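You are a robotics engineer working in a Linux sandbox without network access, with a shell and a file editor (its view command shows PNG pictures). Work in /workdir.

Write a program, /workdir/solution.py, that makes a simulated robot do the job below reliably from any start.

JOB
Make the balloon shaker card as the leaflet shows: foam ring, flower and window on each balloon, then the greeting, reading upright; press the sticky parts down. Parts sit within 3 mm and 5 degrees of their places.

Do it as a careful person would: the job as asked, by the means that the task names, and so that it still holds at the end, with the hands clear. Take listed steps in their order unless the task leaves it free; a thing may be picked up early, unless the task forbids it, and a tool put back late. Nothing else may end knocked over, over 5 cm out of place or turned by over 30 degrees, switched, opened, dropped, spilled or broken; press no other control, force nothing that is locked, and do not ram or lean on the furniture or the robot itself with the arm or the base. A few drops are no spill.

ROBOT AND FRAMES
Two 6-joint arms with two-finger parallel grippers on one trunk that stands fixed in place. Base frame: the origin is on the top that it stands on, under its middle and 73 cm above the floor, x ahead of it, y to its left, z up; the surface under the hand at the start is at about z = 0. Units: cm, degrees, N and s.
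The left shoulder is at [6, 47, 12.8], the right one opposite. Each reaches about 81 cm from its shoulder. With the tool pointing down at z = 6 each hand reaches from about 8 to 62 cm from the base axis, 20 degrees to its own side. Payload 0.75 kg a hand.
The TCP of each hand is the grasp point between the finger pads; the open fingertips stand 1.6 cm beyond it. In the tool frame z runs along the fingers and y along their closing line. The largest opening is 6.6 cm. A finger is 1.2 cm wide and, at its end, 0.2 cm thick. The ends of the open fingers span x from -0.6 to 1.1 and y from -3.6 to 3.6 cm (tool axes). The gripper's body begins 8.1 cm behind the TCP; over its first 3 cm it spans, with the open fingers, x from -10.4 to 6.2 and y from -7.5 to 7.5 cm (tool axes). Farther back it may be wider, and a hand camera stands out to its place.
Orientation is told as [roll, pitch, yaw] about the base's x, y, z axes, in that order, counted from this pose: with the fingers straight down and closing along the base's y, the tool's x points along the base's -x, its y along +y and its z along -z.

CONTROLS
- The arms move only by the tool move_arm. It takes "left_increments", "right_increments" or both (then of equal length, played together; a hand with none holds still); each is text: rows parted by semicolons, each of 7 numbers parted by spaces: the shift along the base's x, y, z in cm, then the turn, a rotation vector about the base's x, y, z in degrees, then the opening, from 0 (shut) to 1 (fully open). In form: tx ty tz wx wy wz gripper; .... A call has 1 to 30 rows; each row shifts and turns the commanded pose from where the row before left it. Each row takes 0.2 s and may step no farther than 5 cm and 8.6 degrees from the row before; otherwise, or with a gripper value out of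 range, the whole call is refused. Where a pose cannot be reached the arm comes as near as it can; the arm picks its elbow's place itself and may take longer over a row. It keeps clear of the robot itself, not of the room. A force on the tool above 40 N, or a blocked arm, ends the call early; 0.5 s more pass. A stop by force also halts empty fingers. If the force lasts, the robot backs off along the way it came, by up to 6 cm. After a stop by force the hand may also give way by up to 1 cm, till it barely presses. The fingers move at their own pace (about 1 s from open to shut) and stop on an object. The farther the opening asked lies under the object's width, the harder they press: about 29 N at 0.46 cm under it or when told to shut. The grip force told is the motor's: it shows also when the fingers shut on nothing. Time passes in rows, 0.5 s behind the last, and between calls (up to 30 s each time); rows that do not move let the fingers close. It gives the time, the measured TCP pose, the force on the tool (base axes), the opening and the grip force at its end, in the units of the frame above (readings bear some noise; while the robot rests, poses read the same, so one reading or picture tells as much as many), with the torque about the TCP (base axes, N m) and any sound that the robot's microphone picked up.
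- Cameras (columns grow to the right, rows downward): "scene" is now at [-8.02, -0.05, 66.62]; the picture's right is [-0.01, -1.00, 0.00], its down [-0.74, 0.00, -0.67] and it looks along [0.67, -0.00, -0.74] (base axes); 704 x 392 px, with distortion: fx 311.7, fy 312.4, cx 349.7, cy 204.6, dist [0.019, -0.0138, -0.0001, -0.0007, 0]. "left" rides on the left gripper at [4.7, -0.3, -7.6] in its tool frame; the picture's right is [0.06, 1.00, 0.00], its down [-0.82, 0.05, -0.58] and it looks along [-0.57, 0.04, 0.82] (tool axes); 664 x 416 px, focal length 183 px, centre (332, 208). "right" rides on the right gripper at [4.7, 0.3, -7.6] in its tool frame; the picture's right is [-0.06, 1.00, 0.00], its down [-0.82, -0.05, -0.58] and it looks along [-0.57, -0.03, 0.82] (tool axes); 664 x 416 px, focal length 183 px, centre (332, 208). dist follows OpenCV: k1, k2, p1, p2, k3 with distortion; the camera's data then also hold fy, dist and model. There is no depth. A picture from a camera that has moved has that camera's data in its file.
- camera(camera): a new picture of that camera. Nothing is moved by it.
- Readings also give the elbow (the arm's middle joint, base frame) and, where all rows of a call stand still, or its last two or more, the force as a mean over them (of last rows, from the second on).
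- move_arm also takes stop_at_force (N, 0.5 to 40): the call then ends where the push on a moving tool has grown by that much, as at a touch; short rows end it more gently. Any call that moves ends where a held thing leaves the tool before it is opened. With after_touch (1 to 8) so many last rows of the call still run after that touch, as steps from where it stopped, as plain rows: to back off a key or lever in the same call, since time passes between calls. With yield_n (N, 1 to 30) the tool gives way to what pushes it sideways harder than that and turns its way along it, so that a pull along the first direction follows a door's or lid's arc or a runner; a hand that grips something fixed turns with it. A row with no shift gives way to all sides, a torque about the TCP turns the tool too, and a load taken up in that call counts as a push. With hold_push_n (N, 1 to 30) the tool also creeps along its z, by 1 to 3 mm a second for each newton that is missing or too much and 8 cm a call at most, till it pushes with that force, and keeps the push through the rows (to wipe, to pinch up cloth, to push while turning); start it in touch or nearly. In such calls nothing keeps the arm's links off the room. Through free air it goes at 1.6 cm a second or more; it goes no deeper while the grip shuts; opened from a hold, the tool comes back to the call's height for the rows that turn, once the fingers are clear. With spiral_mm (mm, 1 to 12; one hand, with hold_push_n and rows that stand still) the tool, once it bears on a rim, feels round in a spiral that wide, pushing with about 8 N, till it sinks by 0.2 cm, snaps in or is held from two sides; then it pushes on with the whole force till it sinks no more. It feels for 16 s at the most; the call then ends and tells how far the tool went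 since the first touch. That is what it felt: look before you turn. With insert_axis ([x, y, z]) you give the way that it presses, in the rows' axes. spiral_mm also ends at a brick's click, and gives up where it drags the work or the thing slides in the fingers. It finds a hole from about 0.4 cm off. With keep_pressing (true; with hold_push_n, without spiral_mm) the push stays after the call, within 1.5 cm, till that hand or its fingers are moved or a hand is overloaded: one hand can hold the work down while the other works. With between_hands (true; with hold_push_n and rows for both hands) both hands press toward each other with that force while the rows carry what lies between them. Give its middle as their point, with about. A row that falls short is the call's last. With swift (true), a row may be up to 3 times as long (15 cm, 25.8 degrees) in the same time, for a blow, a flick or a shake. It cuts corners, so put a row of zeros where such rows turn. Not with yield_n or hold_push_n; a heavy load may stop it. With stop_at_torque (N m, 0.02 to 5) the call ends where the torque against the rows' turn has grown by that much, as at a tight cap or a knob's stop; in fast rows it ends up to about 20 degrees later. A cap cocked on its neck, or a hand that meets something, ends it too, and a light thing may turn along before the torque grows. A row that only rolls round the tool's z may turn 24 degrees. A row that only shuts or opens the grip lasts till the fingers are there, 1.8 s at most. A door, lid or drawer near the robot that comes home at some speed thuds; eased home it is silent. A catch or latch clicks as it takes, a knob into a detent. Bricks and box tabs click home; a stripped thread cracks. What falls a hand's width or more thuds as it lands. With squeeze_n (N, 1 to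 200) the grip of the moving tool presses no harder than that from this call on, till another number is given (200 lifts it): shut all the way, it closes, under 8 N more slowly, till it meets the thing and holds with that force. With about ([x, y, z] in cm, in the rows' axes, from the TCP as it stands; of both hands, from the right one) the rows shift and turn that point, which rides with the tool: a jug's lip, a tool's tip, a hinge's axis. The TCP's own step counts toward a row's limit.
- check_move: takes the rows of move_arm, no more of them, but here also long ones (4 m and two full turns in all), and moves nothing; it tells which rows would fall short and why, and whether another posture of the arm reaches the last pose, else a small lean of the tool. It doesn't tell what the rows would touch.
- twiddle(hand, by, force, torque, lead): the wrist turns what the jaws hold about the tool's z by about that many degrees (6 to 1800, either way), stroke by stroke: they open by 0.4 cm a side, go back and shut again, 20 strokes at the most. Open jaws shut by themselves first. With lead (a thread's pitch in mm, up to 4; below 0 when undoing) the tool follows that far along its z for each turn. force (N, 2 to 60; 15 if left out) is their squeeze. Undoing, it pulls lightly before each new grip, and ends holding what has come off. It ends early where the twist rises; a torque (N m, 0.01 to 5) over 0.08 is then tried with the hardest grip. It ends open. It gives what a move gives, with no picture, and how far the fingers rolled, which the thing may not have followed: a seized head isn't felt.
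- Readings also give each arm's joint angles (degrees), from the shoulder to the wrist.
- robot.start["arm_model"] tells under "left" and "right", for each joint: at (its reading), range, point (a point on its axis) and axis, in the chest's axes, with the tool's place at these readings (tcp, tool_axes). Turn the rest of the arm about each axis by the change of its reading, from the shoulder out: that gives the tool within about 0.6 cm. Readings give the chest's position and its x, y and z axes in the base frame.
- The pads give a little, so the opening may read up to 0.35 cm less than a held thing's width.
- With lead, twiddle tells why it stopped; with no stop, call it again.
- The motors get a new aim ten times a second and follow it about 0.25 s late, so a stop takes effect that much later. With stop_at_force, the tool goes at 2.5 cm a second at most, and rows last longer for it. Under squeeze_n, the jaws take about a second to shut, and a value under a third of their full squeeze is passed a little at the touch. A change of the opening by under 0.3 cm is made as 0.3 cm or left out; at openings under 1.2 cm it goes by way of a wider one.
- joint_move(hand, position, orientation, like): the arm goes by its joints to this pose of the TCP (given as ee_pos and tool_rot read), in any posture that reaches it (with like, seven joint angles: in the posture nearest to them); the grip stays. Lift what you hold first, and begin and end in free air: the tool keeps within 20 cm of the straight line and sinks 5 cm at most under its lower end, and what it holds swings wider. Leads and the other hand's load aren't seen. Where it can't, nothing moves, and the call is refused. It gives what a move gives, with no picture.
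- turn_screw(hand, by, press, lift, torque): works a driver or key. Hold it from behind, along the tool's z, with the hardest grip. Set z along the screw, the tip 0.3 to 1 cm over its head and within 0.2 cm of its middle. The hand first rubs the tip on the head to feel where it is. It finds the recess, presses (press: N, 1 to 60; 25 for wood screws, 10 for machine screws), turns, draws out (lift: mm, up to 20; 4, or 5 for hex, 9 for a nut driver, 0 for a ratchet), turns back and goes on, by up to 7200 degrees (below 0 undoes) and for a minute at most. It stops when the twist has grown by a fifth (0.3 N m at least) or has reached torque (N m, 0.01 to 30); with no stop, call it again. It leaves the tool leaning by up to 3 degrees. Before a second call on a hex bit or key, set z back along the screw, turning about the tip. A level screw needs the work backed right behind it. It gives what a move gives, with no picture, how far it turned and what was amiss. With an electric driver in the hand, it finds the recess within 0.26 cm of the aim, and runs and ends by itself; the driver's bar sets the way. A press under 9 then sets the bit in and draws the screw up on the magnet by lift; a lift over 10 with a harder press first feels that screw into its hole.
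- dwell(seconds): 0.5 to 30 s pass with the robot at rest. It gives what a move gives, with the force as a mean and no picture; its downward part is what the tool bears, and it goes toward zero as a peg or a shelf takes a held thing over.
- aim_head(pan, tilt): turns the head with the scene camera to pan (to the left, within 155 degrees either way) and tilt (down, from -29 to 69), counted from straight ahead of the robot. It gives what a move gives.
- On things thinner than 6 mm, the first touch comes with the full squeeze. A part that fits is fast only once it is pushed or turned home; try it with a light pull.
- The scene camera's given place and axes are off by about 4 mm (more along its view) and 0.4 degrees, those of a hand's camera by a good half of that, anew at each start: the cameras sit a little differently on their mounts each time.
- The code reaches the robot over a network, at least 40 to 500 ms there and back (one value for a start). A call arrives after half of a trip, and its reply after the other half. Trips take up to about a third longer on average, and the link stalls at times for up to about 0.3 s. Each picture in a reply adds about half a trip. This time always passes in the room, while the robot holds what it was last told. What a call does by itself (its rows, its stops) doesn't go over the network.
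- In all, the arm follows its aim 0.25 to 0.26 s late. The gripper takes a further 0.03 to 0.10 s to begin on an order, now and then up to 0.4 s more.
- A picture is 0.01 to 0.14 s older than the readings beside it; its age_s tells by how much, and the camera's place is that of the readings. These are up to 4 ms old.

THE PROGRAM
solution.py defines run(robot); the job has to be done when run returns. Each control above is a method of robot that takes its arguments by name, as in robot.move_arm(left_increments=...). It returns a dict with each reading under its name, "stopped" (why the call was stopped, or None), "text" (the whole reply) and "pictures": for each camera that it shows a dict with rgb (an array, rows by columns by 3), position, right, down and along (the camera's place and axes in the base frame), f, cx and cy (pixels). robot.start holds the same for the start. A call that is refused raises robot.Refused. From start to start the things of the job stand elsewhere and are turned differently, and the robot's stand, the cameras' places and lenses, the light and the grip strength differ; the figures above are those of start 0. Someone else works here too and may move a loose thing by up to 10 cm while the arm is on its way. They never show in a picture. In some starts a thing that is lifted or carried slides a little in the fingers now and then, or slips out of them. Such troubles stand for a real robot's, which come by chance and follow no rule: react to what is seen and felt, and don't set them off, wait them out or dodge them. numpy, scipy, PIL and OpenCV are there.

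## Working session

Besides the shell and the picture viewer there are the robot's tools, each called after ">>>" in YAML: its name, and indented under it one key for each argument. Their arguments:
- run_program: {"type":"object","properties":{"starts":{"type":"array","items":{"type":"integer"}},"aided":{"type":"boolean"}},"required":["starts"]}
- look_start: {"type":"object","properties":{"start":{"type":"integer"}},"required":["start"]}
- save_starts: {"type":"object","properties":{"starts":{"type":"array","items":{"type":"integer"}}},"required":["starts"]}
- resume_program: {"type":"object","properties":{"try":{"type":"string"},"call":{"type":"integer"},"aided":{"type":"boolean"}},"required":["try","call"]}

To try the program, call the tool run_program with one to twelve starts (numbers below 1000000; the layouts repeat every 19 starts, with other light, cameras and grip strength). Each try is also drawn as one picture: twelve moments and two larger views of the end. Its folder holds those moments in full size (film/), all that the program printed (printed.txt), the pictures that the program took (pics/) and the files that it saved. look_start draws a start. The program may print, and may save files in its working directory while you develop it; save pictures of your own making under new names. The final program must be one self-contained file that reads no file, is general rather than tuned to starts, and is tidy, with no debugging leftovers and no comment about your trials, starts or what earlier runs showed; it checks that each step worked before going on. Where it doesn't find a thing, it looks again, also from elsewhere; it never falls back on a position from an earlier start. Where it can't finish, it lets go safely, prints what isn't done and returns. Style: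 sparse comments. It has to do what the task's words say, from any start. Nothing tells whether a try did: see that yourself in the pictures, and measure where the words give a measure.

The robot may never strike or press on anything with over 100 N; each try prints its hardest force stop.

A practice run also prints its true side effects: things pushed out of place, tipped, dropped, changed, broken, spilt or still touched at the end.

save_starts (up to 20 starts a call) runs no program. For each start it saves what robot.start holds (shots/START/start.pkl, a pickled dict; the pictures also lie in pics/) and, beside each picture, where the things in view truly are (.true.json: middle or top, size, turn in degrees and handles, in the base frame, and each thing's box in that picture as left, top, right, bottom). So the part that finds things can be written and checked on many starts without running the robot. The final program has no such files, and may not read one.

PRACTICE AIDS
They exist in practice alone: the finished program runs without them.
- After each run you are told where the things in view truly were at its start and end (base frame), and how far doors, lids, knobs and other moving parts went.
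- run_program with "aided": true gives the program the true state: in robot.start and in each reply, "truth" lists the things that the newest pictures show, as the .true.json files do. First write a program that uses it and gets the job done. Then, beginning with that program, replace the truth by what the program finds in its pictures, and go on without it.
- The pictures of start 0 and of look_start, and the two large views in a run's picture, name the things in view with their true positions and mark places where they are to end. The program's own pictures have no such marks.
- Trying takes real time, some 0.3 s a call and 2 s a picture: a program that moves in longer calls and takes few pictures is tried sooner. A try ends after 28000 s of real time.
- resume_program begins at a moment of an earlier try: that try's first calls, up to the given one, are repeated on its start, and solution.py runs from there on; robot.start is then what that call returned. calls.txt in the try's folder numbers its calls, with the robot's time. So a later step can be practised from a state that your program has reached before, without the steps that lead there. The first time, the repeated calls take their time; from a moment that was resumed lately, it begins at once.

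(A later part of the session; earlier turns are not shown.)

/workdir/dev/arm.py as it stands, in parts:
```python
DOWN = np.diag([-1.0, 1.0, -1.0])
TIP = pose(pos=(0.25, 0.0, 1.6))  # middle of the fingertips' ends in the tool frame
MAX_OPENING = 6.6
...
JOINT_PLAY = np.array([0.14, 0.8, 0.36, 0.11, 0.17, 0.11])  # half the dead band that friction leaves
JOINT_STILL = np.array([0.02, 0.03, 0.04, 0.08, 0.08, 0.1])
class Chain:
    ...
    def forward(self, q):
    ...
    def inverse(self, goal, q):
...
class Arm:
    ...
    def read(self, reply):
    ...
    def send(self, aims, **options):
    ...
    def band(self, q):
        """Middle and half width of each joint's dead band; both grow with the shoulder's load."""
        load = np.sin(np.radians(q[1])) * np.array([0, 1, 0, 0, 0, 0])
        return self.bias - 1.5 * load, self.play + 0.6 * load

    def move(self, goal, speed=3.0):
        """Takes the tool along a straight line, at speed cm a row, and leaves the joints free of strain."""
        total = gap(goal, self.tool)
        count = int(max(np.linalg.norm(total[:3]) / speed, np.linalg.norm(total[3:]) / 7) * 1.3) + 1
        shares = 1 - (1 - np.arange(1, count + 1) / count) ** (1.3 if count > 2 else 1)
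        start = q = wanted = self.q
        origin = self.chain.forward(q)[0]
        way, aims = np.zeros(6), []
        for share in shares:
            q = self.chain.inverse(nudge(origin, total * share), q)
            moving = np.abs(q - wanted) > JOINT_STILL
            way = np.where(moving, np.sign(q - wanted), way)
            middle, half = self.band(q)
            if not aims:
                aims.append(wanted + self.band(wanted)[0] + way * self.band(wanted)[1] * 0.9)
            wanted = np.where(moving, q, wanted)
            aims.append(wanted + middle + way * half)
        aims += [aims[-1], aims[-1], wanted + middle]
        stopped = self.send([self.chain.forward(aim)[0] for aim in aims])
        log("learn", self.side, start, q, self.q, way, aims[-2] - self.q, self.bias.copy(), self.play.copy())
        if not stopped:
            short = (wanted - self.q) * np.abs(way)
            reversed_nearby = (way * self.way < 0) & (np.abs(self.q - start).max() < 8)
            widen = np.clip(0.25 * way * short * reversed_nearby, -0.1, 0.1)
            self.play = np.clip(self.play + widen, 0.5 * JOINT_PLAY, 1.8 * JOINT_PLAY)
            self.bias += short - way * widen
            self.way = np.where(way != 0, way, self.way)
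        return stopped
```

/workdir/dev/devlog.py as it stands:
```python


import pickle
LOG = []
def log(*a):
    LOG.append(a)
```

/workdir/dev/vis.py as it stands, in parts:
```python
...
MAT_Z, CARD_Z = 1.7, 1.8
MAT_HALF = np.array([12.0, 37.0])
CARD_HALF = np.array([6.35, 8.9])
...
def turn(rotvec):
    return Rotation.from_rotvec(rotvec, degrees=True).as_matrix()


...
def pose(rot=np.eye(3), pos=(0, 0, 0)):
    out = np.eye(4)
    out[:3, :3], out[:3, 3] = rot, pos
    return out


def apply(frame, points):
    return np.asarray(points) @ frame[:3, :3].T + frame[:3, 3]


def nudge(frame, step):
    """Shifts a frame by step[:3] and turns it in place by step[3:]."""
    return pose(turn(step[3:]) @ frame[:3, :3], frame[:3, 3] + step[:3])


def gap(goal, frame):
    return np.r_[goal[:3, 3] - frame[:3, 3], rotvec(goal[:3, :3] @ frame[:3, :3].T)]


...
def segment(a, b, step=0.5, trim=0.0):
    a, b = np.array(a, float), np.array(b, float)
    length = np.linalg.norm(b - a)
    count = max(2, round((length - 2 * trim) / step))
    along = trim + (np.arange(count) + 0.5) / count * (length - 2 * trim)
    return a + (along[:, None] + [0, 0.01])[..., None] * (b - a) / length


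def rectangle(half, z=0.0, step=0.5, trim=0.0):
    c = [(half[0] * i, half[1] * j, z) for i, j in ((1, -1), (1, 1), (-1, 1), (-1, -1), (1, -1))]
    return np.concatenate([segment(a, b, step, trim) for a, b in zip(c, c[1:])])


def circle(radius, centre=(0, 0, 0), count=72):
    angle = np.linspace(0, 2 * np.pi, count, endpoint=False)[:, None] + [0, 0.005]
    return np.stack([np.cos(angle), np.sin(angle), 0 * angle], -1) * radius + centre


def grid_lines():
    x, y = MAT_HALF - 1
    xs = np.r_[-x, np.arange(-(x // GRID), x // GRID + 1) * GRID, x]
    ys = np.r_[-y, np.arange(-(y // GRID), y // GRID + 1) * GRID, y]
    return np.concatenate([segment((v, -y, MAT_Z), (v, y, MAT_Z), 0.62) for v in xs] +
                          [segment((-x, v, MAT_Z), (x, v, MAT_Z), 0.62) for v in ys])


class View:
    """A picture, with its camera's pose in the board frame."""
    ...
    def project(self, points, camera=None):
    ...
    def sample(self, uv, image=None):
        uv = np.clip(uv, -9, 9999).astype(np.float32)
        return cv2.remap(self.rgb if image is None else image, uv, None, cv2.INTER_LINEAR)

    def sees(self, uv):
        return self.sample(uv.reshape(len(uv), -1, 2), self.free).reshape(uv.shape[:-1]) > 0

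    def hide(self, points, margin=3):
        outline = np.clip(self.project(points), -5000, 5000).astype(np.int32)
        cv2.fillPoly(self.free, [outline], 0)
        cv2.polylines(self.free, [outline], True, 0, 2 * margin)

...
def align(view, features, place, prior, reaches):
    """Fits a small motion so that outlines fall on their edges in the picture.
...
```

```bash
cd /workdir/dev; cat > col.py <<'E'
from vis import *
import pickle,json
np.set_printoptions(precision=2,suppress=True,linewidth=200)
def campose(p): return pose(np.array([p['right'],p['down'],p['along']]).T,p['position'])
P={'ringL':((1.5,15),2.55,3.1),'ringM':((-6.5,-15),2.15,3.1),'ped':((1.5,15),1.0,2.6),'pedwin':((1.5,-23.5),1.0,2.6),'pink':((1.5,-23.5),2.57,2.72),'teal':((1.5,23.5),2.17,2.72),'orange':((1.5,-15),1.77,2.72),'gold':((-6.5,30.5),.95,2.9),'purple':((1.5,-30.5),.75,2.9),'red':((1.5,30.5),.52,2.9),'blue':((-6.5,-26.2),.6,2.9),'card':((-4.5,5.5),.5,1.8),'bpink':((-.8,5.3),1.5,1.8),'bteal':((.1,-.7),1.2,1.8),'borange':((-1.3,-5.8),1.,1.8),'table':((-15,-10),1,0)}
RIM=rectangle(MAT_HALF,MAT_Z,0.6);CARD=rectangle(CARD_HALF,CARD_Z,.3,.3)+[-2.8,0,0]
res={k:[] for k in P};mats=[]
def stat(v):
    g=np.stack(np.meshgrid(np.arange(-11,11,.5),np.arange(-36,36,.5),[MAT_Z]),-1).reshape(1,-1,3)
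    uv=v.project(g);m=np.median(v.sample(uv)[v.sees(uv)],0);mats.append(m)
    for k,(c,r,z) in P.items():
        uv=v.project(circle(r,(*c,z))[None,:,0])
        if v.sees(uv).mean()<.9 or np.linalg.norm(np.array(c)-v.camera[:2,3])>(15 if v.dist is None else 200): continue
        res[k].append(np.log((np.median(v.sample(uv)[0],0)+10)/(m+10)))
def show():
    print('mat',np.percentile(mats,[0,50,100],axis=0).ravel())
    for k in P:
        a=np.array(res[k])
        if not len(a): continue
        t=np.c_[a[:,0]-a[:,1],a[:,2]-a[:,1],a.mean(1)]
        print(f'{k:8s}',len(a),'r-g,b-g,lum med',np.median(t,0),'min',t.min(0),'max',t.max(0));res[k].clear()
    mats.clear()
for s in range(19):
    S=pickle.load(open(f'../shots/{s}/start.pkl','rb'));p=S['pictures']['scene']
    T=json.load(open(f'../shots/{s}/pics/000_scene.true.json'))['things']
    b=[t for t in T if 'board' in t['name']][0]['centre']
    c0=pose(pos=(-b[0],-b[1],0))@campose(p);v=View(p,c0)
    st,c=align(v,[(RIM,mat_rim),(CARD,bright_rim)],lambda P,s:v.project(P,nudge(c0,s)),[.5,.5,.5,.5,.5,.5],[8,4,2,2]);v.camera=nudge(c0,st)
    stat(v)
show()
for st,h,v in pickle.load(open('views.pkl','rb')): stat(v)
show()
E
python col.py
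```

```text
mat [ 99.66 112.9  118.31 120.51 137.85 141.77 138.39 158.2  164.6 ]
ringL    19 r-g,b-g,lum med [ 0.09 -0.06  0.49] min [ 0.07 -0.07  0.28] max [ 0.12 -0.03  0.54]
ringM    19 r-g,b-g,lum med [ 0.08 -0.06  0.44] min [ 0.07 -0.07  0.38] max [ 0.11 -0.04  0.48]
ped      19 r-g,b-g,lum med [ 0.12 -0.26  0.4 ] min [ 0.1  -0.28  0.18] max [ 0.13 -0.22  0.43]
pedwin   19 r-g,b-g,lum med [ 0.12 -0.27  0.27] min [ 0.1  -0.28  0.01] max [ 0.14 -0.27  0.29]
pink     19 r-g,b-g,lum med [ 0.6   0.17 -0.03] min [ 0.47  0.08 -0.27] max [0.67 0.22 0.01]
teal     19 r-g,b-g,lum med [-0.53 -0.01 -0.07] min [-0.62 -0.02 -0.11] max [-0.39  0.01  0.03]
orange   19 r-g,b-g,lum med [ 0.45 -0.56 -0.09] min [ 0.38 -0.63 -0.45] max [ 0.48 -0.44 -0.01]
gold     19 r-g,b-g,lum med [ 0.28 -0.96 -0.02] min [ 0.24 -1.1  -0.18] max [ 0.31 -0.8   0.07]
purple   19 r-g,b-g,lum med [ 0.37  0.49 -0.28] min [ 0.24  0.34 -0.39] max [ 0.4   0.55 -0.15]
red      19 r-g,b-g,lum med [ 0.69 -0.01 -0.07] min [ 0.59 -0.03 -0.2 ] max [0.84 0.02 0.01]
blue     19 r-g,b-g,lum med [-0.06  0.34 -0.26] min [-0.09  0.28 -0.34] max [-0.03  0.39 -0.13]
card     19 r-g,b-g,lum med [ 0.04 -0.01  0.07] min [ 0.02 -0.04 -0.06] max [0.08 0.01 0.48]
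bpink    19 r-g,b-g,lum med [0.24 0.03 0.19] min [ 0.19  0.01 -0.03] max [0.25 0.05 0.46]
bteal    19 r-g,b-g,lum med [-0.08 -0.03  0.27] min [-0.1  -0.04  0.09] max [-0.05 -0.01  0.43]
borange  19 r-g,b-g,lum med [ 0.18 -0.19  0.37] min [ 0.16 -0.21  0.12] max [ 0.21 -0.18  0.47]
table    19 r-g,b-g,lum med [ 0.23 -0.3   0.12] min [ 0.22 -0.31  0.07] max [ 0.25 -0.29  0.14]
mat [ 87.73 100.03 105.82 114.25 132.02 136.69 165.78 176.09 173.94]
ringL    11 r-g,b-g,lum med [ 0.09 -0.05  0.52] min [ 0.05 -0.06  0.35] max [ 0.1  -0.04  0.6 ]
ringM    13 r-g,b-g,lum med [ 0.09 -0.04  0.44] min [ 0.05 -0.06  0.38] max [ 0.09 -0.03  0.5 ]
ped      14 r-g,b-g,lum med [ 0.12 -0.28  0.37] min [ 0.09 -0.29 -0.04] max [ 0.14 -0.24  0.49]
pedwin   6 r-g,b-g,lum med [ 0.11 -0.25  0.25] min [ 0.1  -0.27  0.17] max [ 0.13 -0.21  0.34]
pink     6 r-g,b-g,lum med [ 0.82  0.37 -0.04] min [ 0.8   0.35 -0.1 ] max [ 0.84  0.39 -0.01]
teal     4 r-g,b-g,lum med [-0.94  0.01 -0.71] min [-1.   -0.01 -0.72] max [-0.9   0.05 -0.12]
orange   10 r-g,b-g,lum med [ 0.58 -0.9  -0.19] min [ 0.57 -0.95 -0.65] max [ 0.59 -0.87 -0.14]
gold     7 r-g,b-g,lum med [ 0.31 -1.29 -0.8 ] min [ 0.26 -1.35 -0.94] max [ 0.34 -1.15  0.13]
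purple   7 r-g,b-g,lum med [ 0.48  0.64 -0.28] min [ 0.44  0.61 -0.52] max [ 0.51  0.68 -0.24]
red      8 r-g,b-g,lum med [ 1.24  0.07 -0.34] min [ 1.07  0.03 -0.37] max [ 1.29  0.08 -0.2 ]
blue     9 r-g,b-g,lum med [-0.13  0.54 -0.57] min [-0.17  0.45 -0.81] max [-0.07  0.59 -0.43]
card     26 r-g,b-g,lum med [ 0.02 -0.01  0.25] min [-0.02 -0.05 -0.14] max [0.05 0.01 0.52]
bpink    29 r-g,b-g,lum med [0.23 0.03 0.26] min [ 0.17  0.01 -0.02] max [0.25 0.07 0.53]
bteal    24 r-g,b-g,lum med [-0.09 -0.03  0.29] min [-0.12 -0.07 -0.07] max [-0.06  0.01  0.45]
borange  28 r-g,b-g,lum med [ 0.18 -0.19  0.12] min [ 0.15 -0.24 -0.15] max [ 0.22 -0.15  0.42]
table    6 r-g,b-g,lum med [ 0.24 -0.27  0.09] min [ 0.22 -0.3  -0.01] max [ 0.26 -0.26  0.14]
```

```bash
cd /workdir/dev; python - <<'E'
s=open('arm.py').read()
i=s.index('    def move(self')
s=s[:i]+'''    def move(self, goal, speed=3.0, free=True, hold=0):
        """Takes the tool along a straight line, at speed cm a row, and leaves the joints free of strain."""
        total = gap(goal, self.tool)
        count = int(max(np.linalg.norm(total[:3]) / speed, np.linalg.norm(total[3:]) / 7) * 1.4) + 3
        shares = 1 - (1 - np.arange(1, count + 1) / count) ** 1.4
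        start = q = self.q
        origin, path = self.chain.forward(q)[0], []
        for share in shares:
            q = self.chain.inverse(nudge(origin, total * share), q)
            path.append(q)
        moving = np.abs(np.array(path) - start).max(0) > JOINT_STILL
        path = np.where(moving, path, start)
        ways = np.sign(np.diff(path, axis=0, prepend=[start]))
        middle, half = self.band(start)
        slack = self.chain.inverse(self.aim, start), start + middle + ways[0] * half * 0.9
        aims = list(np.linspace(*slack, 4)[1:])
        for q, way in zip(path, ways):
            middle, half = self.band(q)
            aims.append(q + middle + way * half)
        aims += [aims[-1]] * (2 + hold) + [q + middle]
        stopped = self.send([self.chain.forward(aim)[0] for aim in aims])
        log("learn", self.side, start, q, self.q, way, aims[-2] - self.q, self.bias.copy(), self.play.copy(), free)
        if free and not stopped:
            short = (q - self.q) * moving
            reversed_nearby = (way * self.way < 0) & (np.abs(self.q - start).max() < 8)
            widen = np.clip(0.25 * way * short * reversed_nearby, -0.1, 0.1)
            self.play = np.clip(self.play + widen, 0.5 * JOINT_PLAY, 1.8 * JOINT_PLAY)
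            self.bias += short - way * widen
            self.way = np.where(moving, way, self.way)
        return stopped

    def set_opening(self, width, squeeze=200, rows=1):
        self.grip = min(width / MAX_OPENING, 1.0)
        self.send([self.aim] * rows, squeeze_n=squeeze)
'''
open('arm.py','w').write(s)
E
cat > hand0.py <<'E'


def level(pos, yaw, lean=0.0):
    """A pose of the fingertips: pointing down, leaning outward about their closing line."""
    return pose(turn([0, 0, yaw]) @ turn([0, -lean, 0]) @ DOWN, pos)


def camera_pose(picture):
    axes = np.transpose([picture["right"], picture["down"], picture["along"]])
    return pose(Rotation.from_matrix(axes).as_matrix(), picture["position"])


def finger_edges(width):
    edge = np.concatenate([segment((1.04, 1.36, -2.69), (0.49, 0.168, 0), 0.2, 0.3),
                           segment((0.49, 0, 0), (-0.49, 0, 0), 0.07, 0.15),
                           segment((-0.49, 0, 0), (-1.45, 0.268, -2.69), 0.2, 0.3)]) + [0, width / 2, 0]
    return np.concatenate([edge, edge[:, ::-1] * [1, -1, 1]])


FINGER_SHADE = np.array([(0.49, 0, 0), (1.3, 1.94, -4), (1.3, 30, -4), (-9, 30, -7), (-9, 0, -7),
                         (-2.6, 0.3, -6), (-0.49, 0, 0)])
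CC = np.array([-2.8, 0, 0])
G = grid_lines()
G = G[(np.abs(G[:, 0, :2] - CC[:2]) > CARD_HALF + 0.6).any(1)]
RIM = rectangle(MAT_HALF, MAT_Z, 0.6)
CARD = rectangle(CARD_HALF, CARD_Z, .3, .3) + CC


def near(v, o, d):
    return o[np.linalg.norm(o[:, 0] - v.camera[:3, 3], axis=1) < d]


def track(v):
    c0 = v.camera
    st, c1 = align(v, [(near(v, RIM, 60), mat_rim), (CARD, bright_rim)], lambda P, s: v.project(P, nudge(c0, s)), [.8, .8, .8, 3, 3, 3], [30, 20, 10, 5, 3])
    c0 = v.camera = nudge(c0, st)
    st2, c2 = align(v, [(near(v, G, 2.2 * (c0[2, 3] - MAT_Z)), light_line), (near(v, RIM, 40), mat_rim), (CARD, bright_rim)], lambda P, s: v.project(P, nudge(c0, s)), [.8, .8, .8, 3, 3, 3], [4, 2, 2])
    v.camera = nudge(c0, st2)
    return c2


class Hand(Arm):
    def __init__(self, robot, side):
        super().__init__(robot, side)
        self.board = np.eye(4)
        self.error = np.zeros(6)
        self.mount = np.linalg.inv(self.tool @ TIP) @ camera_pose(robot.start["pictures"][side])

    @property
    def tip(self):
        return nudge(np.linalg.inv(self.board) @ self.tool @ TIP, self.error)

    def tool_for(self, tip):
        return self.board @ nudge(tip, -self.error) @ np.linalg.inv(TIP)

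    def go(self, tip, **options):
        return self.move(self.tool_for(tip), **options)

    def calibrate(self):
        view = View(self.robot.camera(camera=self.side)["pictures"][self.side], self.mount)
        step, counts = align(view, [(finger_edges(self.width), dark_rim)], lambda p, s: view.project(p, nudge(self.mount, s)), [.3, .3, .3, .25, .25, .25], [24, 16, 8, 4, 2, 2])
        self.mount = nudge(self.mount, step)
        print('calib', step, counts)

    def look(self, tag=''):
        reply = self.robot.camera(camera=self.side)
        view = View(reply["pictures"][self.side], self.tip @ self.mount)
        for sign in (1, -1):
            view.hide(apply(self.tip, (FINGER_SHADE + [0, self.width / 2, 0]) * [1, sign, 1]))
        c = track(view)
        self.error = gap(view.camera @ np.linalg.inv(self.mount), nudge(self.tip, -self.error))
        self.truth = reply.get('truth')
        log('look', self.side, tag, reply["pictures"][self.side]['rgb'], view.camera, self.mount, self.width, self.truth, self.board)
        print(f'  look {tag} tip', self.tip[:3, 3], 'err', self.error, c[:, 1].astype(int), 'w', self.width)
        return view

    def settle(self, tip, tol=0.08, ztol=0.1):
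        for _ in range(5):
            d = gap(tip, self.tip)
            if np.hypot(*d[:2]) < tol and abs(d[2]) < ztol and np.abs(d[3:]).max() < 1:
                return True
            self.go(tip)
            print('   settle', gap(tip, self.tip))
E
cat > exp2.py <<'E'


np.set_printoptions(precision=2,suppress=True,linewidth=200)
def run(robot):
    try: run2(robot)
    finally: pickle.dump(LOG,open('log.pkl','wb'))
def run2(robot):
    H={h:Hand(robot,h) for h in('left','right')}
    b=[t for t in robot.start['truth'] if 'board' in t['name']][0]['centre']
    B=pose(pos=(b[0],b[1],0))
    H['right'].go(level([30,-40,24],45))
    for h in H.values(): h.board=B
    a=H['left']
    def tr(name):
        t=[t for t in a.truth if name in t['name']]
        if t: print('     TRUTH',name,np.array(t[0]['centre'])-[b[0],b[1],0],t[0]['size'],t[0]['yaw'],t[0]['tilt'],t[0]['foot_top_z'])
    a.go(level([0,12,14],-70));a.calibrate();a.look('survey')
    def fetch(name,src,dst,zb,zt,dia,yaw,dz,sq):
        a.go(level([*src,7],yaw));a.set_opening(min(dia+1.2,6.6));a.look('high')
        a.go(level([*src,3.8],yaw));a.look('hover');a.settle(level([*src,3.8],yaw))
        a.go(level([*src,zb+dz],yaw),speed=.4);a.settle(level([*src,zb+dz],yaw),.12);a.look('low');tr(name)
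        a.set_opening(0,sq);print('closed',a.width);a.send([a.aim]*5);print('closed',a.width,LOG[-1][3]['left_finger_force']);a.look('closed');tr(name)
        off=a.tip[:3,3]-[*src,zb]
        a.go(level([*src,6],yaw),speed=1);a.look('lifted');tr(name)
        a.go(level([*dst,6],yaw));a.look('over');tr(name)
        g=np.array([*dst,zt])+off
        a.go(level(g+[0,0,1],yaw),speed=1);a.look('hover2');a.settle(level(g+[0,0,1],yaw))
        a.go(level(g,yaw),speed=.3,free=False);print('force',a.force);a.look('down');tr(name)
        a.set_opening(a.width+.5);a.look('open');tr(name)
        a.go(level(g+[0,0,3],yaw),speed=1);a.look('up');tr(name)
    fetch('large',(1.5,15),(-.8,5.3),2.6,1.8,5.6,-70,.1,4)
    fetch('gold',(-6.5,30.5),(-.8,5.3),2.6,2.0,3.2,-67.5,0.0,4)
    fetch('teal',(1.5,23.5),(-.8,5.3),2.6,2.3,5.0,-70,-.25,4)
E
cat vis.py devlog.py arm.py hand0.py exp2.py > ../solution.py
```

```text
(no output)
```

>>> run_program:
  starts: [1]
  aided: true

```text
start 1: the program ran to its end; ended at 157 s after 90 calls; force stops 0; side effects: none; picture: runs/010_start1/film.png
truly, at the start (base frame, cm): large sticky foam ring middle [33.5, 15.5, 2.9], turned -90.0 degrees; gold flower charm middle [25.5, 31.0, 2.8], turned -90.0 degrees; pink balloon window middle [33.5, -23.0, 2.7], turned -90.0 degrees; medium sticky foam ring middle [25.5, -14.5, 2.9], turned -90.0 degrees; purple flower charm middle [33.5, -30.0, 2.8], turned -90.0 degrees; teal balloon window middle [33.5, 24.0, 2.7], turned -90.0 degrees; small sticky foam ring middle [25.5, 23.0, 2.9], turned -90.0 degrees; red flower charm middle [33.5, 31.0, 2.8], turned -90.0 degrees; orange balloon window middle [33.5, -14.5, 2.7], turned -90.0 degrees; blue greeting strip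 middle [25.5, -25.7, 2.8], turned -90.0 degrees; printed balloon card middle [29.2, 0.5, 1.8], turned -90.0 degrees; shaker card board middle [32.0, 0.5, 1.4], turned -90.0 degrees; shaker card leaflet middle [58.3, -4.8, 13.3], turned -83.0 degrees
truly, at the end (base frame, cm): large sticky foam ring middle [31.2, 5.8, 2.1], turned -95.0 degrees; gold flower charm middle [31.3, 5.8, 2.0], turned -90.0 degrees; pink balloon window middle [33.5, -23.0, 2.7], turned -90.0 degrees; medium sticky foam ring middle [25.5, -14.5, 2.9], turned -90.0 degrees; purple flower charm middle [33.5, -30.0, 2.8], turned -90.0 degrees; teal balloon window middle [31.2, 5.8, 2.4], turned -90.0 degrees; small sticky foam ring middle [25.5, 23.0, 2.9], turned -90.0 degrees; red flower charm middle [33.5, 31.0, 2.8], turned -90.0 degrees; orange balloon window middle [33.5, -14.5, 2.7], turned -90.0 degrees; blue greeting strip middle [25.5, -25.7, 2.8], turned -90.0 degrees; printed balloon card middle [29.2, 0.5, 1.8], turned -90.0 degrees; shaker card board middle [32.0, 0.5, 1.4], turned -90.0 degrees; shaker card leaflet middle [58.3, -4.8, 13.3], turned -83.0 degrees
  look down tip [-0.76  5.21  2.03] err [ 0.18  0.28  0.04  1.76 -1.29 -0.81] [117   5 104] w 3.14
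     TRUTH gold [-0.7  5.3  2.2] [3.2, 3.2, 0.3] -90.0 1 [2.0, 2.4]
  look open tip [-0.77  5.19  2.05] err [ 0.16  0.27  0.04  1.74 -1.3  -0.82] [122   6 105] w 3.42
     TRUTH gold [-0.7  5.3  2. ] [3.2, 3.2, 0.3] -90.0 0 [1.8, 2.1]
  look up tip [-0.7   5.23  5.15] err [ 0.18  0.3   0.04  1.68 -1.5  -0.63] [235  46 123] w 3.72
     TRUTH gold [-0.7  5.3  2. ] [3.2, 3.2, 0.3] -90.0 0 [1.8, 2.1]
  look high tip [ 1.5  23.55  7.18] err [ 0.16  0.37  0.05  1.83 -0.78 -0.97] [415  54  90] w 6.22
  look hover tip [ 1.45 23.68  3.93] err [ 0.14  0.33  0.02  1.71 -0.68 -1.22] [300  49  79] w 6.22
   settle [-0.08 -0.    0.12  0.15 -0.02  0.54]
   settle [-0.04  0.14 -0.23  0.46  0.33 -0.36]
   settle [ 0.   -0.07 -0.01 -0.04 -0.08  0.13]
   settle [-0.08  0.1  -0.21  0.46  0.32 -0.16]
   settle [-0.02 -0.    0.09 -0.19  0.08 -0.17]
  look low tip [ 1.51 23.5   2.27] err [ 0.12  0.33  0.03  1.56 -0.63 -1.38] [260  29  68] w 6.22
     TRUTH teal [ 1.5 23.5  2.7] [5.0, 5.0, 0.1] -90.0 0 [2.6, 2.7]
closed 4.94
closed 4.94 3.8
  look closed tip [ 1.52 23.47  2.26] err [ 0.12  0.33  0.02  1.63 -0.54 -1.35] [241  24  53] w 4.94
     TRUTH teal [ 1.5 23.5  2.7] [5.0, 5.0, 0.1] -90.0 0 [2.6, 2.7]
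  look lifted tip [ 1.51 23.52  5.71] err [ 0.17  0.36  0.03  1.78 -0.78 -1.13] [336  50  66] w 4.94
     TRUTH teal [ 1.5 23.6  6.1] [5.0, 5.0, 0.1] -89.0 0 [6.0, 6.2]
  look over tip [-0.88  5.21  5.69] err [ 0.17  0.32  0.06  1.79 -1.52 -0.57] [253  51 127] w 4.94
     TRUTH teal [-0.8  5.3  6.1] [5.0, 5.0, 0.1] -89.0 1 [6.0, 6.2]
  look hover2 tip [-0.86  5.12  3.17] err [ 0.17  0.28  0.03  1.71 -1.37 -0.72] [170  45 122] w 4.94
   settle [-0.16 -0.09  0.15 -0.09  0.17 -0.16]
   settle [ 0.02  0.08 -0.1   0.1  -0.09  0.24]
   settle [ 0.11 -0.04  0.1  -0.05 -0.25  0.23]
   settle [-0.08  0.03 -0.04  0.1   0.24 -0.26]
   settle [-0.    0.01  0.02 -0.06  0.07  0.04]
force [-2.6  2.8 -0.1]
  look down tip [-0.87  5.32  2.4 ] err [ 0.18  0.29  0.03  1.64 -1.32 -0.86] [152  10 125] w 4.94
     TRUTH teal [-0.8  5.4  2.8] [5.0, 5.0, 0.1] -90.0 0 [2.7, 2.9]
  look open tip [-0.78  5.29  2.41] err [ 0.17  0.28  0.05  1.73 -1.34 -0.87] [152  16 125] w 5.45
     TRUTH teal [-0.8  5.3  2.4] [5.0, 5.0, 0.1] -90.0 0 [2.3, 2.4]
  look up tip [-0.78  5.27  4.97] err [ 0.19  0.31  0.07  1.75 -1.44 -0.69] [261  51 135] w 5.45
     TRUTH teal [-0.8  5.3  2.4] [5.0, 5.0, 0.1] -90.0 0 [2.3, 2.4]
```

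```bash
cd /workdir/dev; head -48 ../runs/010_start1/printed.txt | cut -c1-130; cat > lk.py <<'E'
import pickle,sys,cv2,numpy as np
# lk.py run idx... : crops of logged looks
L=[l for l in pickle.load(open(f'../runs/{sys.argv[1]}/log.pkl','rb')) if l[0]=='look']
ims=[]
for i in sys.argv[2:]:
    l=L[int(i)];im=cv2.resize(np.asarray(l[3])[95:275,222:442,::-1],None,fx=2,fy=2,interpolation=cv2.INTER_CUBIC)
    cv2.putText(im,f'{i} {l[1]} {l[2]}',(4,14),0,.5,(0,255,255),1);ims.append(im)
while len(ims)%3: ims.append(ims[0]*0)
cv2.imwrite('/tmp/m.png',np.vstack([np.hstack(ims[i:i+3]) for i in range(0,len(ims),3)]))
E
python lk.py 010_start1 3 5 7 8 10 14 18 24 30
```

```text
calib [-0.22  0.12 -0.14 -0.12 -0.03  0.17] [[66. 66.]]
  look survey tip [ 0.12 12.52 14.57] err [ 0.19  0.37  0.07  1.9  -1.46 -0.39] [530  84 139] w 6.59
  look high tip [ 1.3  15.13  7.05] err [ 0.2   0.34  0.04  1.87 -1.   -0.87] [386  50  95] w 6.59
  look hover tip [ 1.4  15.07  3.77] err [ 0.19  0.31  0.01  1.77 -0.85 -1.  ] [301  18  89] w 6.59
   settle [ 0.1  -0.11 -0.02 -0.12 -0.13 -0.08]
   settle [ 0.02  0.07  0.09  0.13  0.07 -0.08]
  look low tip [ 1.45 14.98  2.73] err [ 0.18  0.31  0.03  1.73 -0.86 -1.12] [264  20  84] w 6.59
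     TRUTH large [ 1.5 15.   2.9] [5.6, 5.6, 0.5] -90.0 0 [2.6, 3.1]
closed 5.33
closed 5.54 6.1
  look closed tip [ 1.48 14.96  2.78] err [ 0.18  0.31  0.02  1.72 -0.91 -1.07] [262  18  76] w 5.54
     TRUTH large [ 1.5 14.9  3. ] [5.6, 5.6, 0.5] -95.0 2 [2.6, 3.4]
  look lifted tip [ 1.61 14.57  6.01] err [ 0.17 -0.1   0.03  1.57 -1.12 -1.02] [258  55  61] w 5.54
     TRUTH large [ 1.7 15.   6.2] [5.6, 5.6, 0.5] -95.0 3 [5.8, 6.6]
  look over tip [-0.92  5.68  5.93] err [ 0.21  0.28  0.05  1.73 -1.37 -0.63] [288  48 126] w 5.54
     TRUTH large [-0.9  5.6  6.2] [5.6, 5.6, 0.5] -95.0 3 [5.8, 6.5]
  look hover2 tip [-0.84  5.36  2.97] err [ 0.2   0.3   0.03  1.57 -1.4  -0.77] [182  46 134] w 5.54
   settle [ 0.1  -0.03  0.19 -0.2  -0.01  0.18]
   settle [-0.11  0.02 -0.11  0.09 -0.23  0.09]
   settle [-0.2   0.15 -0.05  0.3   0.38 -0.  ]
   settle [-0.01  0.02 -0.05  0.15  0.22 -0.01]
force [ 4.3 -7.1 -0.9]
  look down tip [-0.84  5.3   1.95] err [ 0.2   0.29  0.03  1.69 -1.21 -0.87] [150  21 124] w 5.4
     TRUTH large [-0.8  5.2  2.2] [5.6, 5.6, 0.5] -95.0 2 [1.8, 2.5]
  look open tip [-0.95  5.31  1.9 ] err [ 0.18  0.31  0.03  1.67 -1.28 -0.8 ] [147  11 124] w 5.95
     TRUTH large [-0.8  5.3  2.1] [5.6, 5.6, 0.5] -95.0 0 [1.8, 2.3]
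  look up tip [-0.91  5.33  4.85] err [ 0.19  0.3   0.04  1.78 -1.47 -0.59] [252  50 135] w 5.95
     TRUTH large [-0.8  5.3  2.1] [5.6, 5.6, 0.5] -95.0 0 [1.8, 2.3]
  look high tip [-6.14 30.66  7.51] err [ 0.25  0.47  0.08  1.86 -0.33 -1.12] [275  74 105] w 4.45
  look hover tip [-6.58 30.55  3.97] err [ 0.22  0.42  0.06  1.77 -0.15 -1.3 ] [209  45  96] w 4.45
   settle [ 0.24 -0.22  0.04 -0.32 -0.2   0.11]
   settle [-0.12  0.13 -0.04  0.12  0.32 -0.29]
   settle [-0.    0.08 -0.03  0.24  0.04 -0.28]
  look low tip [-6.48 30.46  2.63] err [ 0.2   0.39  0.07  1.7  -0.08 -1.42] [185  41  86] w 4.45
     TRUTH gold [-6.5 30.5  2.8] [3.2, 3.2, 0.3] -90.0 0 [2.6, 2.9]
closed 3.14
closed 3.14 4.4
  look closed tip [-6.47 30.44  2.63] err [ 0.2   0.39  0.07  1.77 -0.05 -1.36] [175  43  63] w 3.14
     TRUTH gold [-6.5 30.5  2.8] [3.2, 3.2, 0.3] -90.0 0 [2.6, 2.9]
  look lifted tip [-6.54 30.56  5.74] err [ 0.25  0.45  0.07  1.87 -0.19 -1.19] [204  52  76] w 3.14
     TRUTH gold [-6.6 30.6  5.9] [3.2, 3.2, 0.3] -89.0 1 [5.7, 6.0]
  look over tip [-1.21  4.85  5.22] err [ 0.17  0.28  0.05  1.73 -1.54 -0.65] [216  44 117] w 3.14
     TRUTH gold [-1.2  5.   5.4] [3.2, 3.2, 0.3] -89.0 1 [5.2, 5.6]
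  look hover2 tip [-0.86  5.06  3.13] err [ 0.18  0.25  0.03  1.75 -1.35 -0.78] [151  30 109] w 3.14
   settle [ 0.03  0.02 -0.06 -0.19 -0.05  0.1 ]
force [-1.1  2.4 -1.7]
  look down tip [-0.76  5.21  2.03] err [ 0.18  0.28  0.04  1.76 -1.29 -0.81] [117   5 104] w 3.14
     TRUTH gold [-0.7  5.3  2.2] [3.2, 3.2, 0.3] -90.0 1 [2.0, 2.4]
```

View /tmp/m.png

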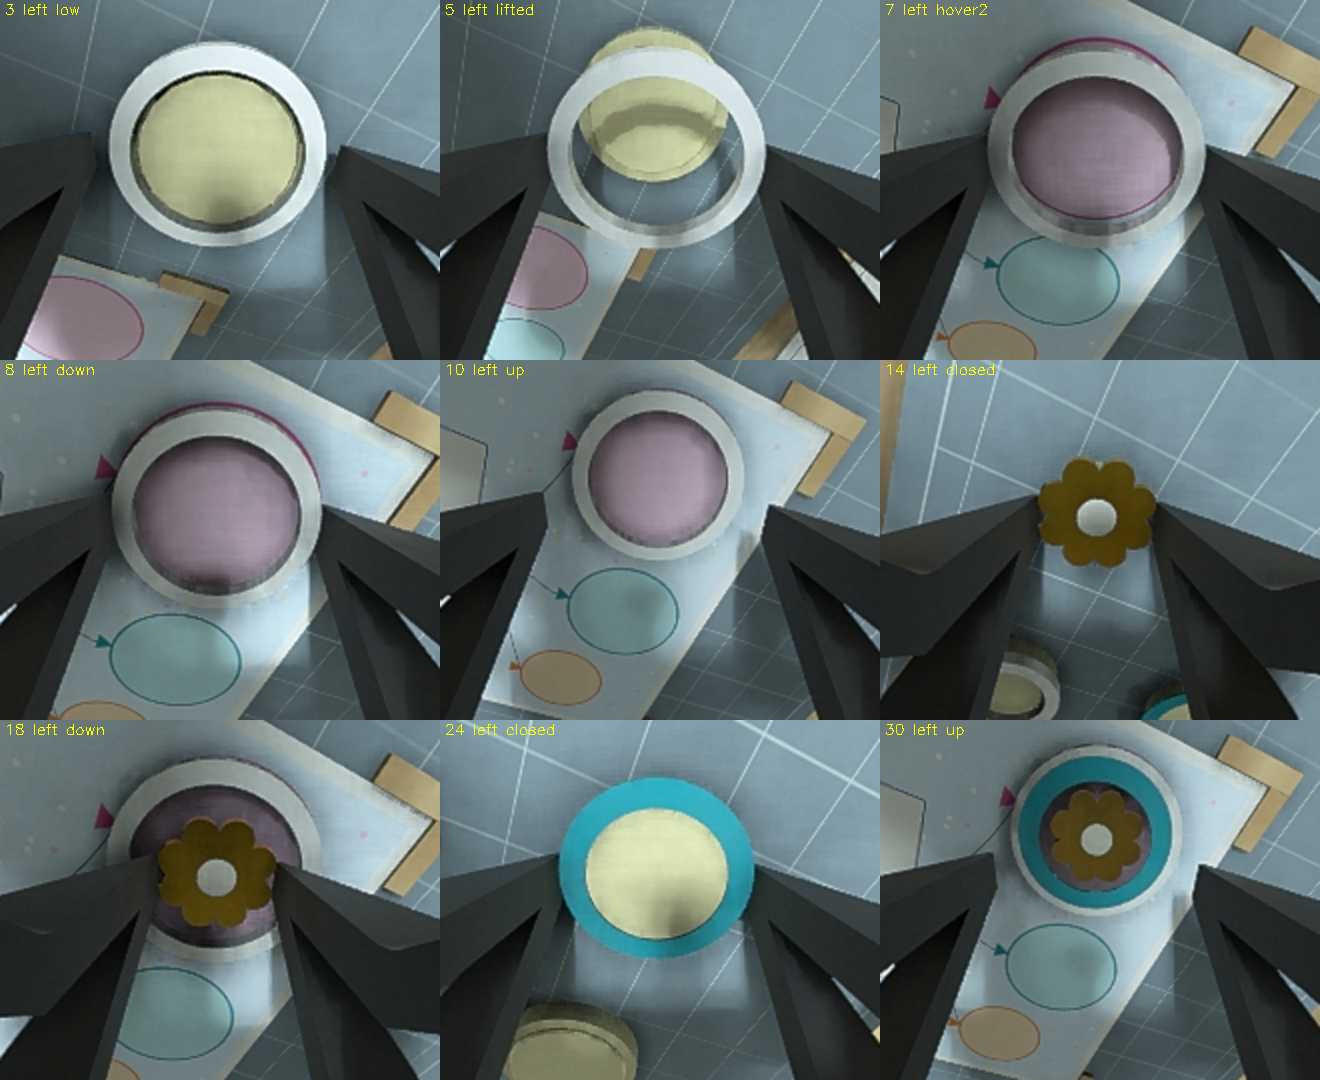

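```bash
cd /workdir/dev; cat > an8.py <<'E'
import pickle,sys,numpy as np
np.set_printoptions(precision=2,suppress=True,linewidth=200,floatmode='fixed',sign=' ')
L=[l for l in pickle.load(open(f'../runs/{sys.argv[1]}/log.pkl','rb')) if l[0]=='learn' and l[1]==sys.argv[2]]
for l in L:
    _,h,start,q,qf,way,lead,bias,play,free=l
    print(' | '.join(f'{q[j]-start[j]:6.2f} {lead[j]:5.2f} {qf[j]-q[j]:5.2f}' for j in range(5)),int(free),int(q[1]))
E
python an8.py 010_start1 left
```

```text
 -1.86  0.55 -0.69 | -18.97 -1.26 -0.10 |  43.10  1.17 -0.81 |   0.00 -1.19  1.30 | -25.03 -1.58  1.41 1 15
 -4.07  0.57 -0.02 |   1.09  0.94 -0.29 |  13.40  0.88  0.29 |   1.23 -1.36  0.18 | -15.44 -1.91  0.33 1 16
  0.15  0.91 -0.06 |   2.61  1.18 -0.28 |   2.81  0.44  0.44 |  -0.39 -1.76  0.17 |  -5.98 -1.64 -0.27 1 18
  0.12  0.91 -0.00 |   0.17  1.32 -0.14 |  -0.33 -0.47  0.19 |  -0.37 -1.75 -0.00 |   0.16 -1.43  0.14 1 18
  0.00  0.67  0.09 |   0.15  1.29  0.03 |  -0.18 -0.57  0.10 |   0.00 -1.60 -0.00 |  -0.15 -1.43 -0.28 1 18
 -0.07  0.56  0.05 |   0.93  1.32 -0.05 |   0.72  0.19  0.05 |   0.00 -1.62  0.02 |  -1.51 -1.44 -0.01 1 19
 -0.06  0.60 -0.05 |  -2.66 -0.69  0.10 |  -2.72 -0.43 -0.17 |  -0.09 -1.58 -0.18 |   5.51 -1.25 -0.02 1 17
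  9.44  0.69  0.25 |  11.04  1.25 -0.10 | -17.73 -0.75  0.33 |   0.00 -1.28 -0.14 |   6.71 -1.02 -0.22 1 28
 -0.06  0.37 -0.01 |   2.80  1.49 -0.28 |   1.22 -0.53  0.48 |   0.57 -1.22 -0.05 |  -3.95 -0.77 -0.43 1 30
  0.03  0.58  0.11 |   0.38  1.31  0.18 |  -0.68 -1.11  0.08 |   0.00 -1.29 -0.09 |   0.61 -0.68 -0.02 1 31
 -0.13  0.49 -0.19 |  -0.12 -1.02  0.06 |  -0.18 -0.79 -0.32 |   0.10 -1.43  0.21 |   0.13 -0.95  0.28 1 31
  0.20  0.68 -0.01 |  -0.10 -1.08  0.06 |   0.38 -0.05 -0.20 |  -0.26 -1.53 -0.23 |  -0.34 -0.78 -0.35 1 31
  0.03  0.66  0.03 |  -0.08 -0.92 -0.17 |   0.23 -0.22  0.17 |   0.18 -1.28 -0.04 |   0.30 -0.46 -0.23 1 31
 -0.05  0.49 -0.01 |   0.91  1.34  0.03 |   0.58 -0.25  0.03 |   0.14 -1.27 -0.01 |  -1.24 -0.82  0.07 0 31
 -0.08  0.43  0.04 |  -2.23 -0.97  0.10 |  -2.44 -0.97  0.11 |  -0.12 -1.54  0.02 |   4.32 -0.59  0.13 1 29
-19.68  1.03 -0.60 | -41.87  0.16  0.35 |  52.97  1.10 -1.38 |   0.47 -1.52  0.23 | -10.56 -2.17  1.58 1 -12
  1.52  1.58 -0.34 |   3.04  1.95 -0.42 |   5.33  1.10  0.00 |  -0.79 -2.13  0.36 |  -9.94 -2.91  0.45 1 -8
  0.39  1.53  0.05 |   0.32  2.27 -0.32 |   0.05  0.66  0.44 |  -0.60 -1.97 -0.17 |  -0.50 -3.12  0.21 1 -8
 -0.06  1.20  0.13 |   0.30  2.14  0.13 |  -0.41  0.15 -0.18 |   0.14 -1.64 -0.08 |  -0.25 -2.89 -0.23 1 -8
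 -0.15  1.23 -0.03 |  -0.05  0.76 -0.11 |   0.14  0.73  0.02 |   0.14 -1.88  0.24 |   0.24 -2.52 -0.08 1 -8
  0.00  1.36  0.00 |   1.78  2.32 -0.15 |   1.08  0.64  0.08 |  -0.12 -2.12 -0.05 |  -2.67 -2.65 -0.20 1 -7
  0.00  1.05  0.31 |  -4.45  0.51  0.43 |  -3.34 -0.08  0.14 |  -0.25 -1.86 -0.25 |   7.97 -2.23 -0.19 1 -11
 18.89  0.90  0.60 |  39.93  1.17  0.38 | -55.40 -0.98  0.90 |  -0.18 -1.65 -0.21 |  14.73 -0.62 -1.61 1 28
 -1.25  0.48  0.15 |   2.08  1.28 -0.15 |   0.89 -0.35  0.03 |   1.40 -1.48  0.09 |  -1.82 -0.70 -0.24 1 31
 -0.10  0.40  0.07 |   0.07  1.23  0.06 |   0.08 -0.11 -0.25 |  -0.24 -1.63 -0.06 |   0.13 -0.89  0.39 1 30
 -0.07  0.39  0.01 |   0.67  1.15  0.07 |   1.03  0.01 -0.12 |   0.09 -1.45  0.00 |  -1.88 -0.97 -0.01 0 31
  0.00  0.56  0.02 |  -2.18 -1.04 -0.20 |  -2.30 -0.87  0.12 |  -0.10 -1.45 -0.18 |   4.48 -0.54 -0.26 1 29
-18.76  0.46 -0.06 | -22.81 -0.56  0.31 |  31.17  0.61 -0.77 |   0.51 -1.54  0.28 |  -7.14 -1.82  1.11 1 6
  0.33  0.98 -0.17 |   2.41  1.57 -0.23 |   4.05  0.64 -0.04 |  -0.35 -1.57 -0.16 |  -7.74 -2.39  0.57 1 9
  0.18  1.10 -0.12 |   0.20  1.38  0.19 |   0.00  0.27  0.02 |   0.00 -1.61  0.10 |  -0.53 -2.13 -0.25 1 9
  0.16  1.05  0.05 |  -0.17 -0.33 -0.40 |   0.00  0.29  0.00 |  -0.16 -1.73  0.16 |   0.27 -1.78 -0.18 1 9
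 -0.05  0.74 -0.12 |   0.39  1.66 -0.07 |   0.00  0.25  0.04 |  -0.16 -1.80  0.06 |   0.20 -1.85  0.07 1 9
  0.09  0.91  0.20 |   1.59  1.36  0.27 |   1.07  0.71 -0.07 |   0.00 -1.79  0.05 |  -2.74 -2.16  0.05 1 10
 -0.17  0.69 -0.05 |  -0.23 -0.24 -0.38 |   0.00  0.26  0.10 |   0.00 -1.88  0.14 |   0.00 -1.73 -0.28 1 10
  0.04  0.86  0.07 |   0.37  1.45  0.10 |  -0.05 -0.03  0.04 |  -0.18 -1.59 -0.21 |   0.23 -1.74 -0.13 1 10
  0.09  0.92 -0.06 |  -3.78 -0.62  0.47 |  -3.08 -0.04  0.01 |  -0.37 -1.78  0.20 |   6.94 -1.62 -0.12 1 7
 18.65  0.70  0.22 |  21.25  0.83  0.09 | -33.33 -0.55  0.50 |  -0.32 -1.54 -0.24 |  11.27 -0.92 -0.70 1 28
 -0.53  0.38  0.11 |   2.16  1.21 -0.41 |   1.85 -0.06  0.24 |   1.01 -1.52  0.09 |  -3.54 -0.92 -0.35 1 31
 -0.06  0.53 -0.15 |   0.36  1.14  0.08 |  -0.19 -0.84  0.17 |  -0.26 -1.46 -0.15 |   0.35 -0.47 -0.27 1 30
  0.13  0.78  0.02 |  -0.11 -1.25  0.05 |  -0.12 -0.57 -0.27 |   0.20 -1.50  0.12 |   0.24 -0.66  0.19 1 30
  0.00  0.64  0.01 |   0.00 -0.05 -0.02 |   0.22 -0.09  0.21 |  -0.14 -1.74  0.16 |  -0.17 -0.93 -0.04 1 30
  0.00  0.64  0.00 |   0.00 -0.02 -0.05 |  -0.18 -0.63 -0.04 |  -0.20 -1.57 -0.17 |   0.00 -0.68 -0.10 1 30
  0.00  0.63  0.02 |   0.05  1.08  0.03 |   0.00 -0.35  0.00 |   0.16 -1.35 -0.03 |   0.16 -0.59 -0.04 1 30
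 -0.04  0.46  0.06 |   0.71  1.69 -0.62 |   0.77 -0.26  0.19 |   0.12 -1.36  0.01 |  -1.49 -1.18  0.27 0 31
 -0.02  0.48  0.04 |  -1.50 -1.19 -0.04 |  -2.60 -0.67  0.04 |   0.00 -1.46  0.01 |   4.48 -0.52 -0.07 1 29
```

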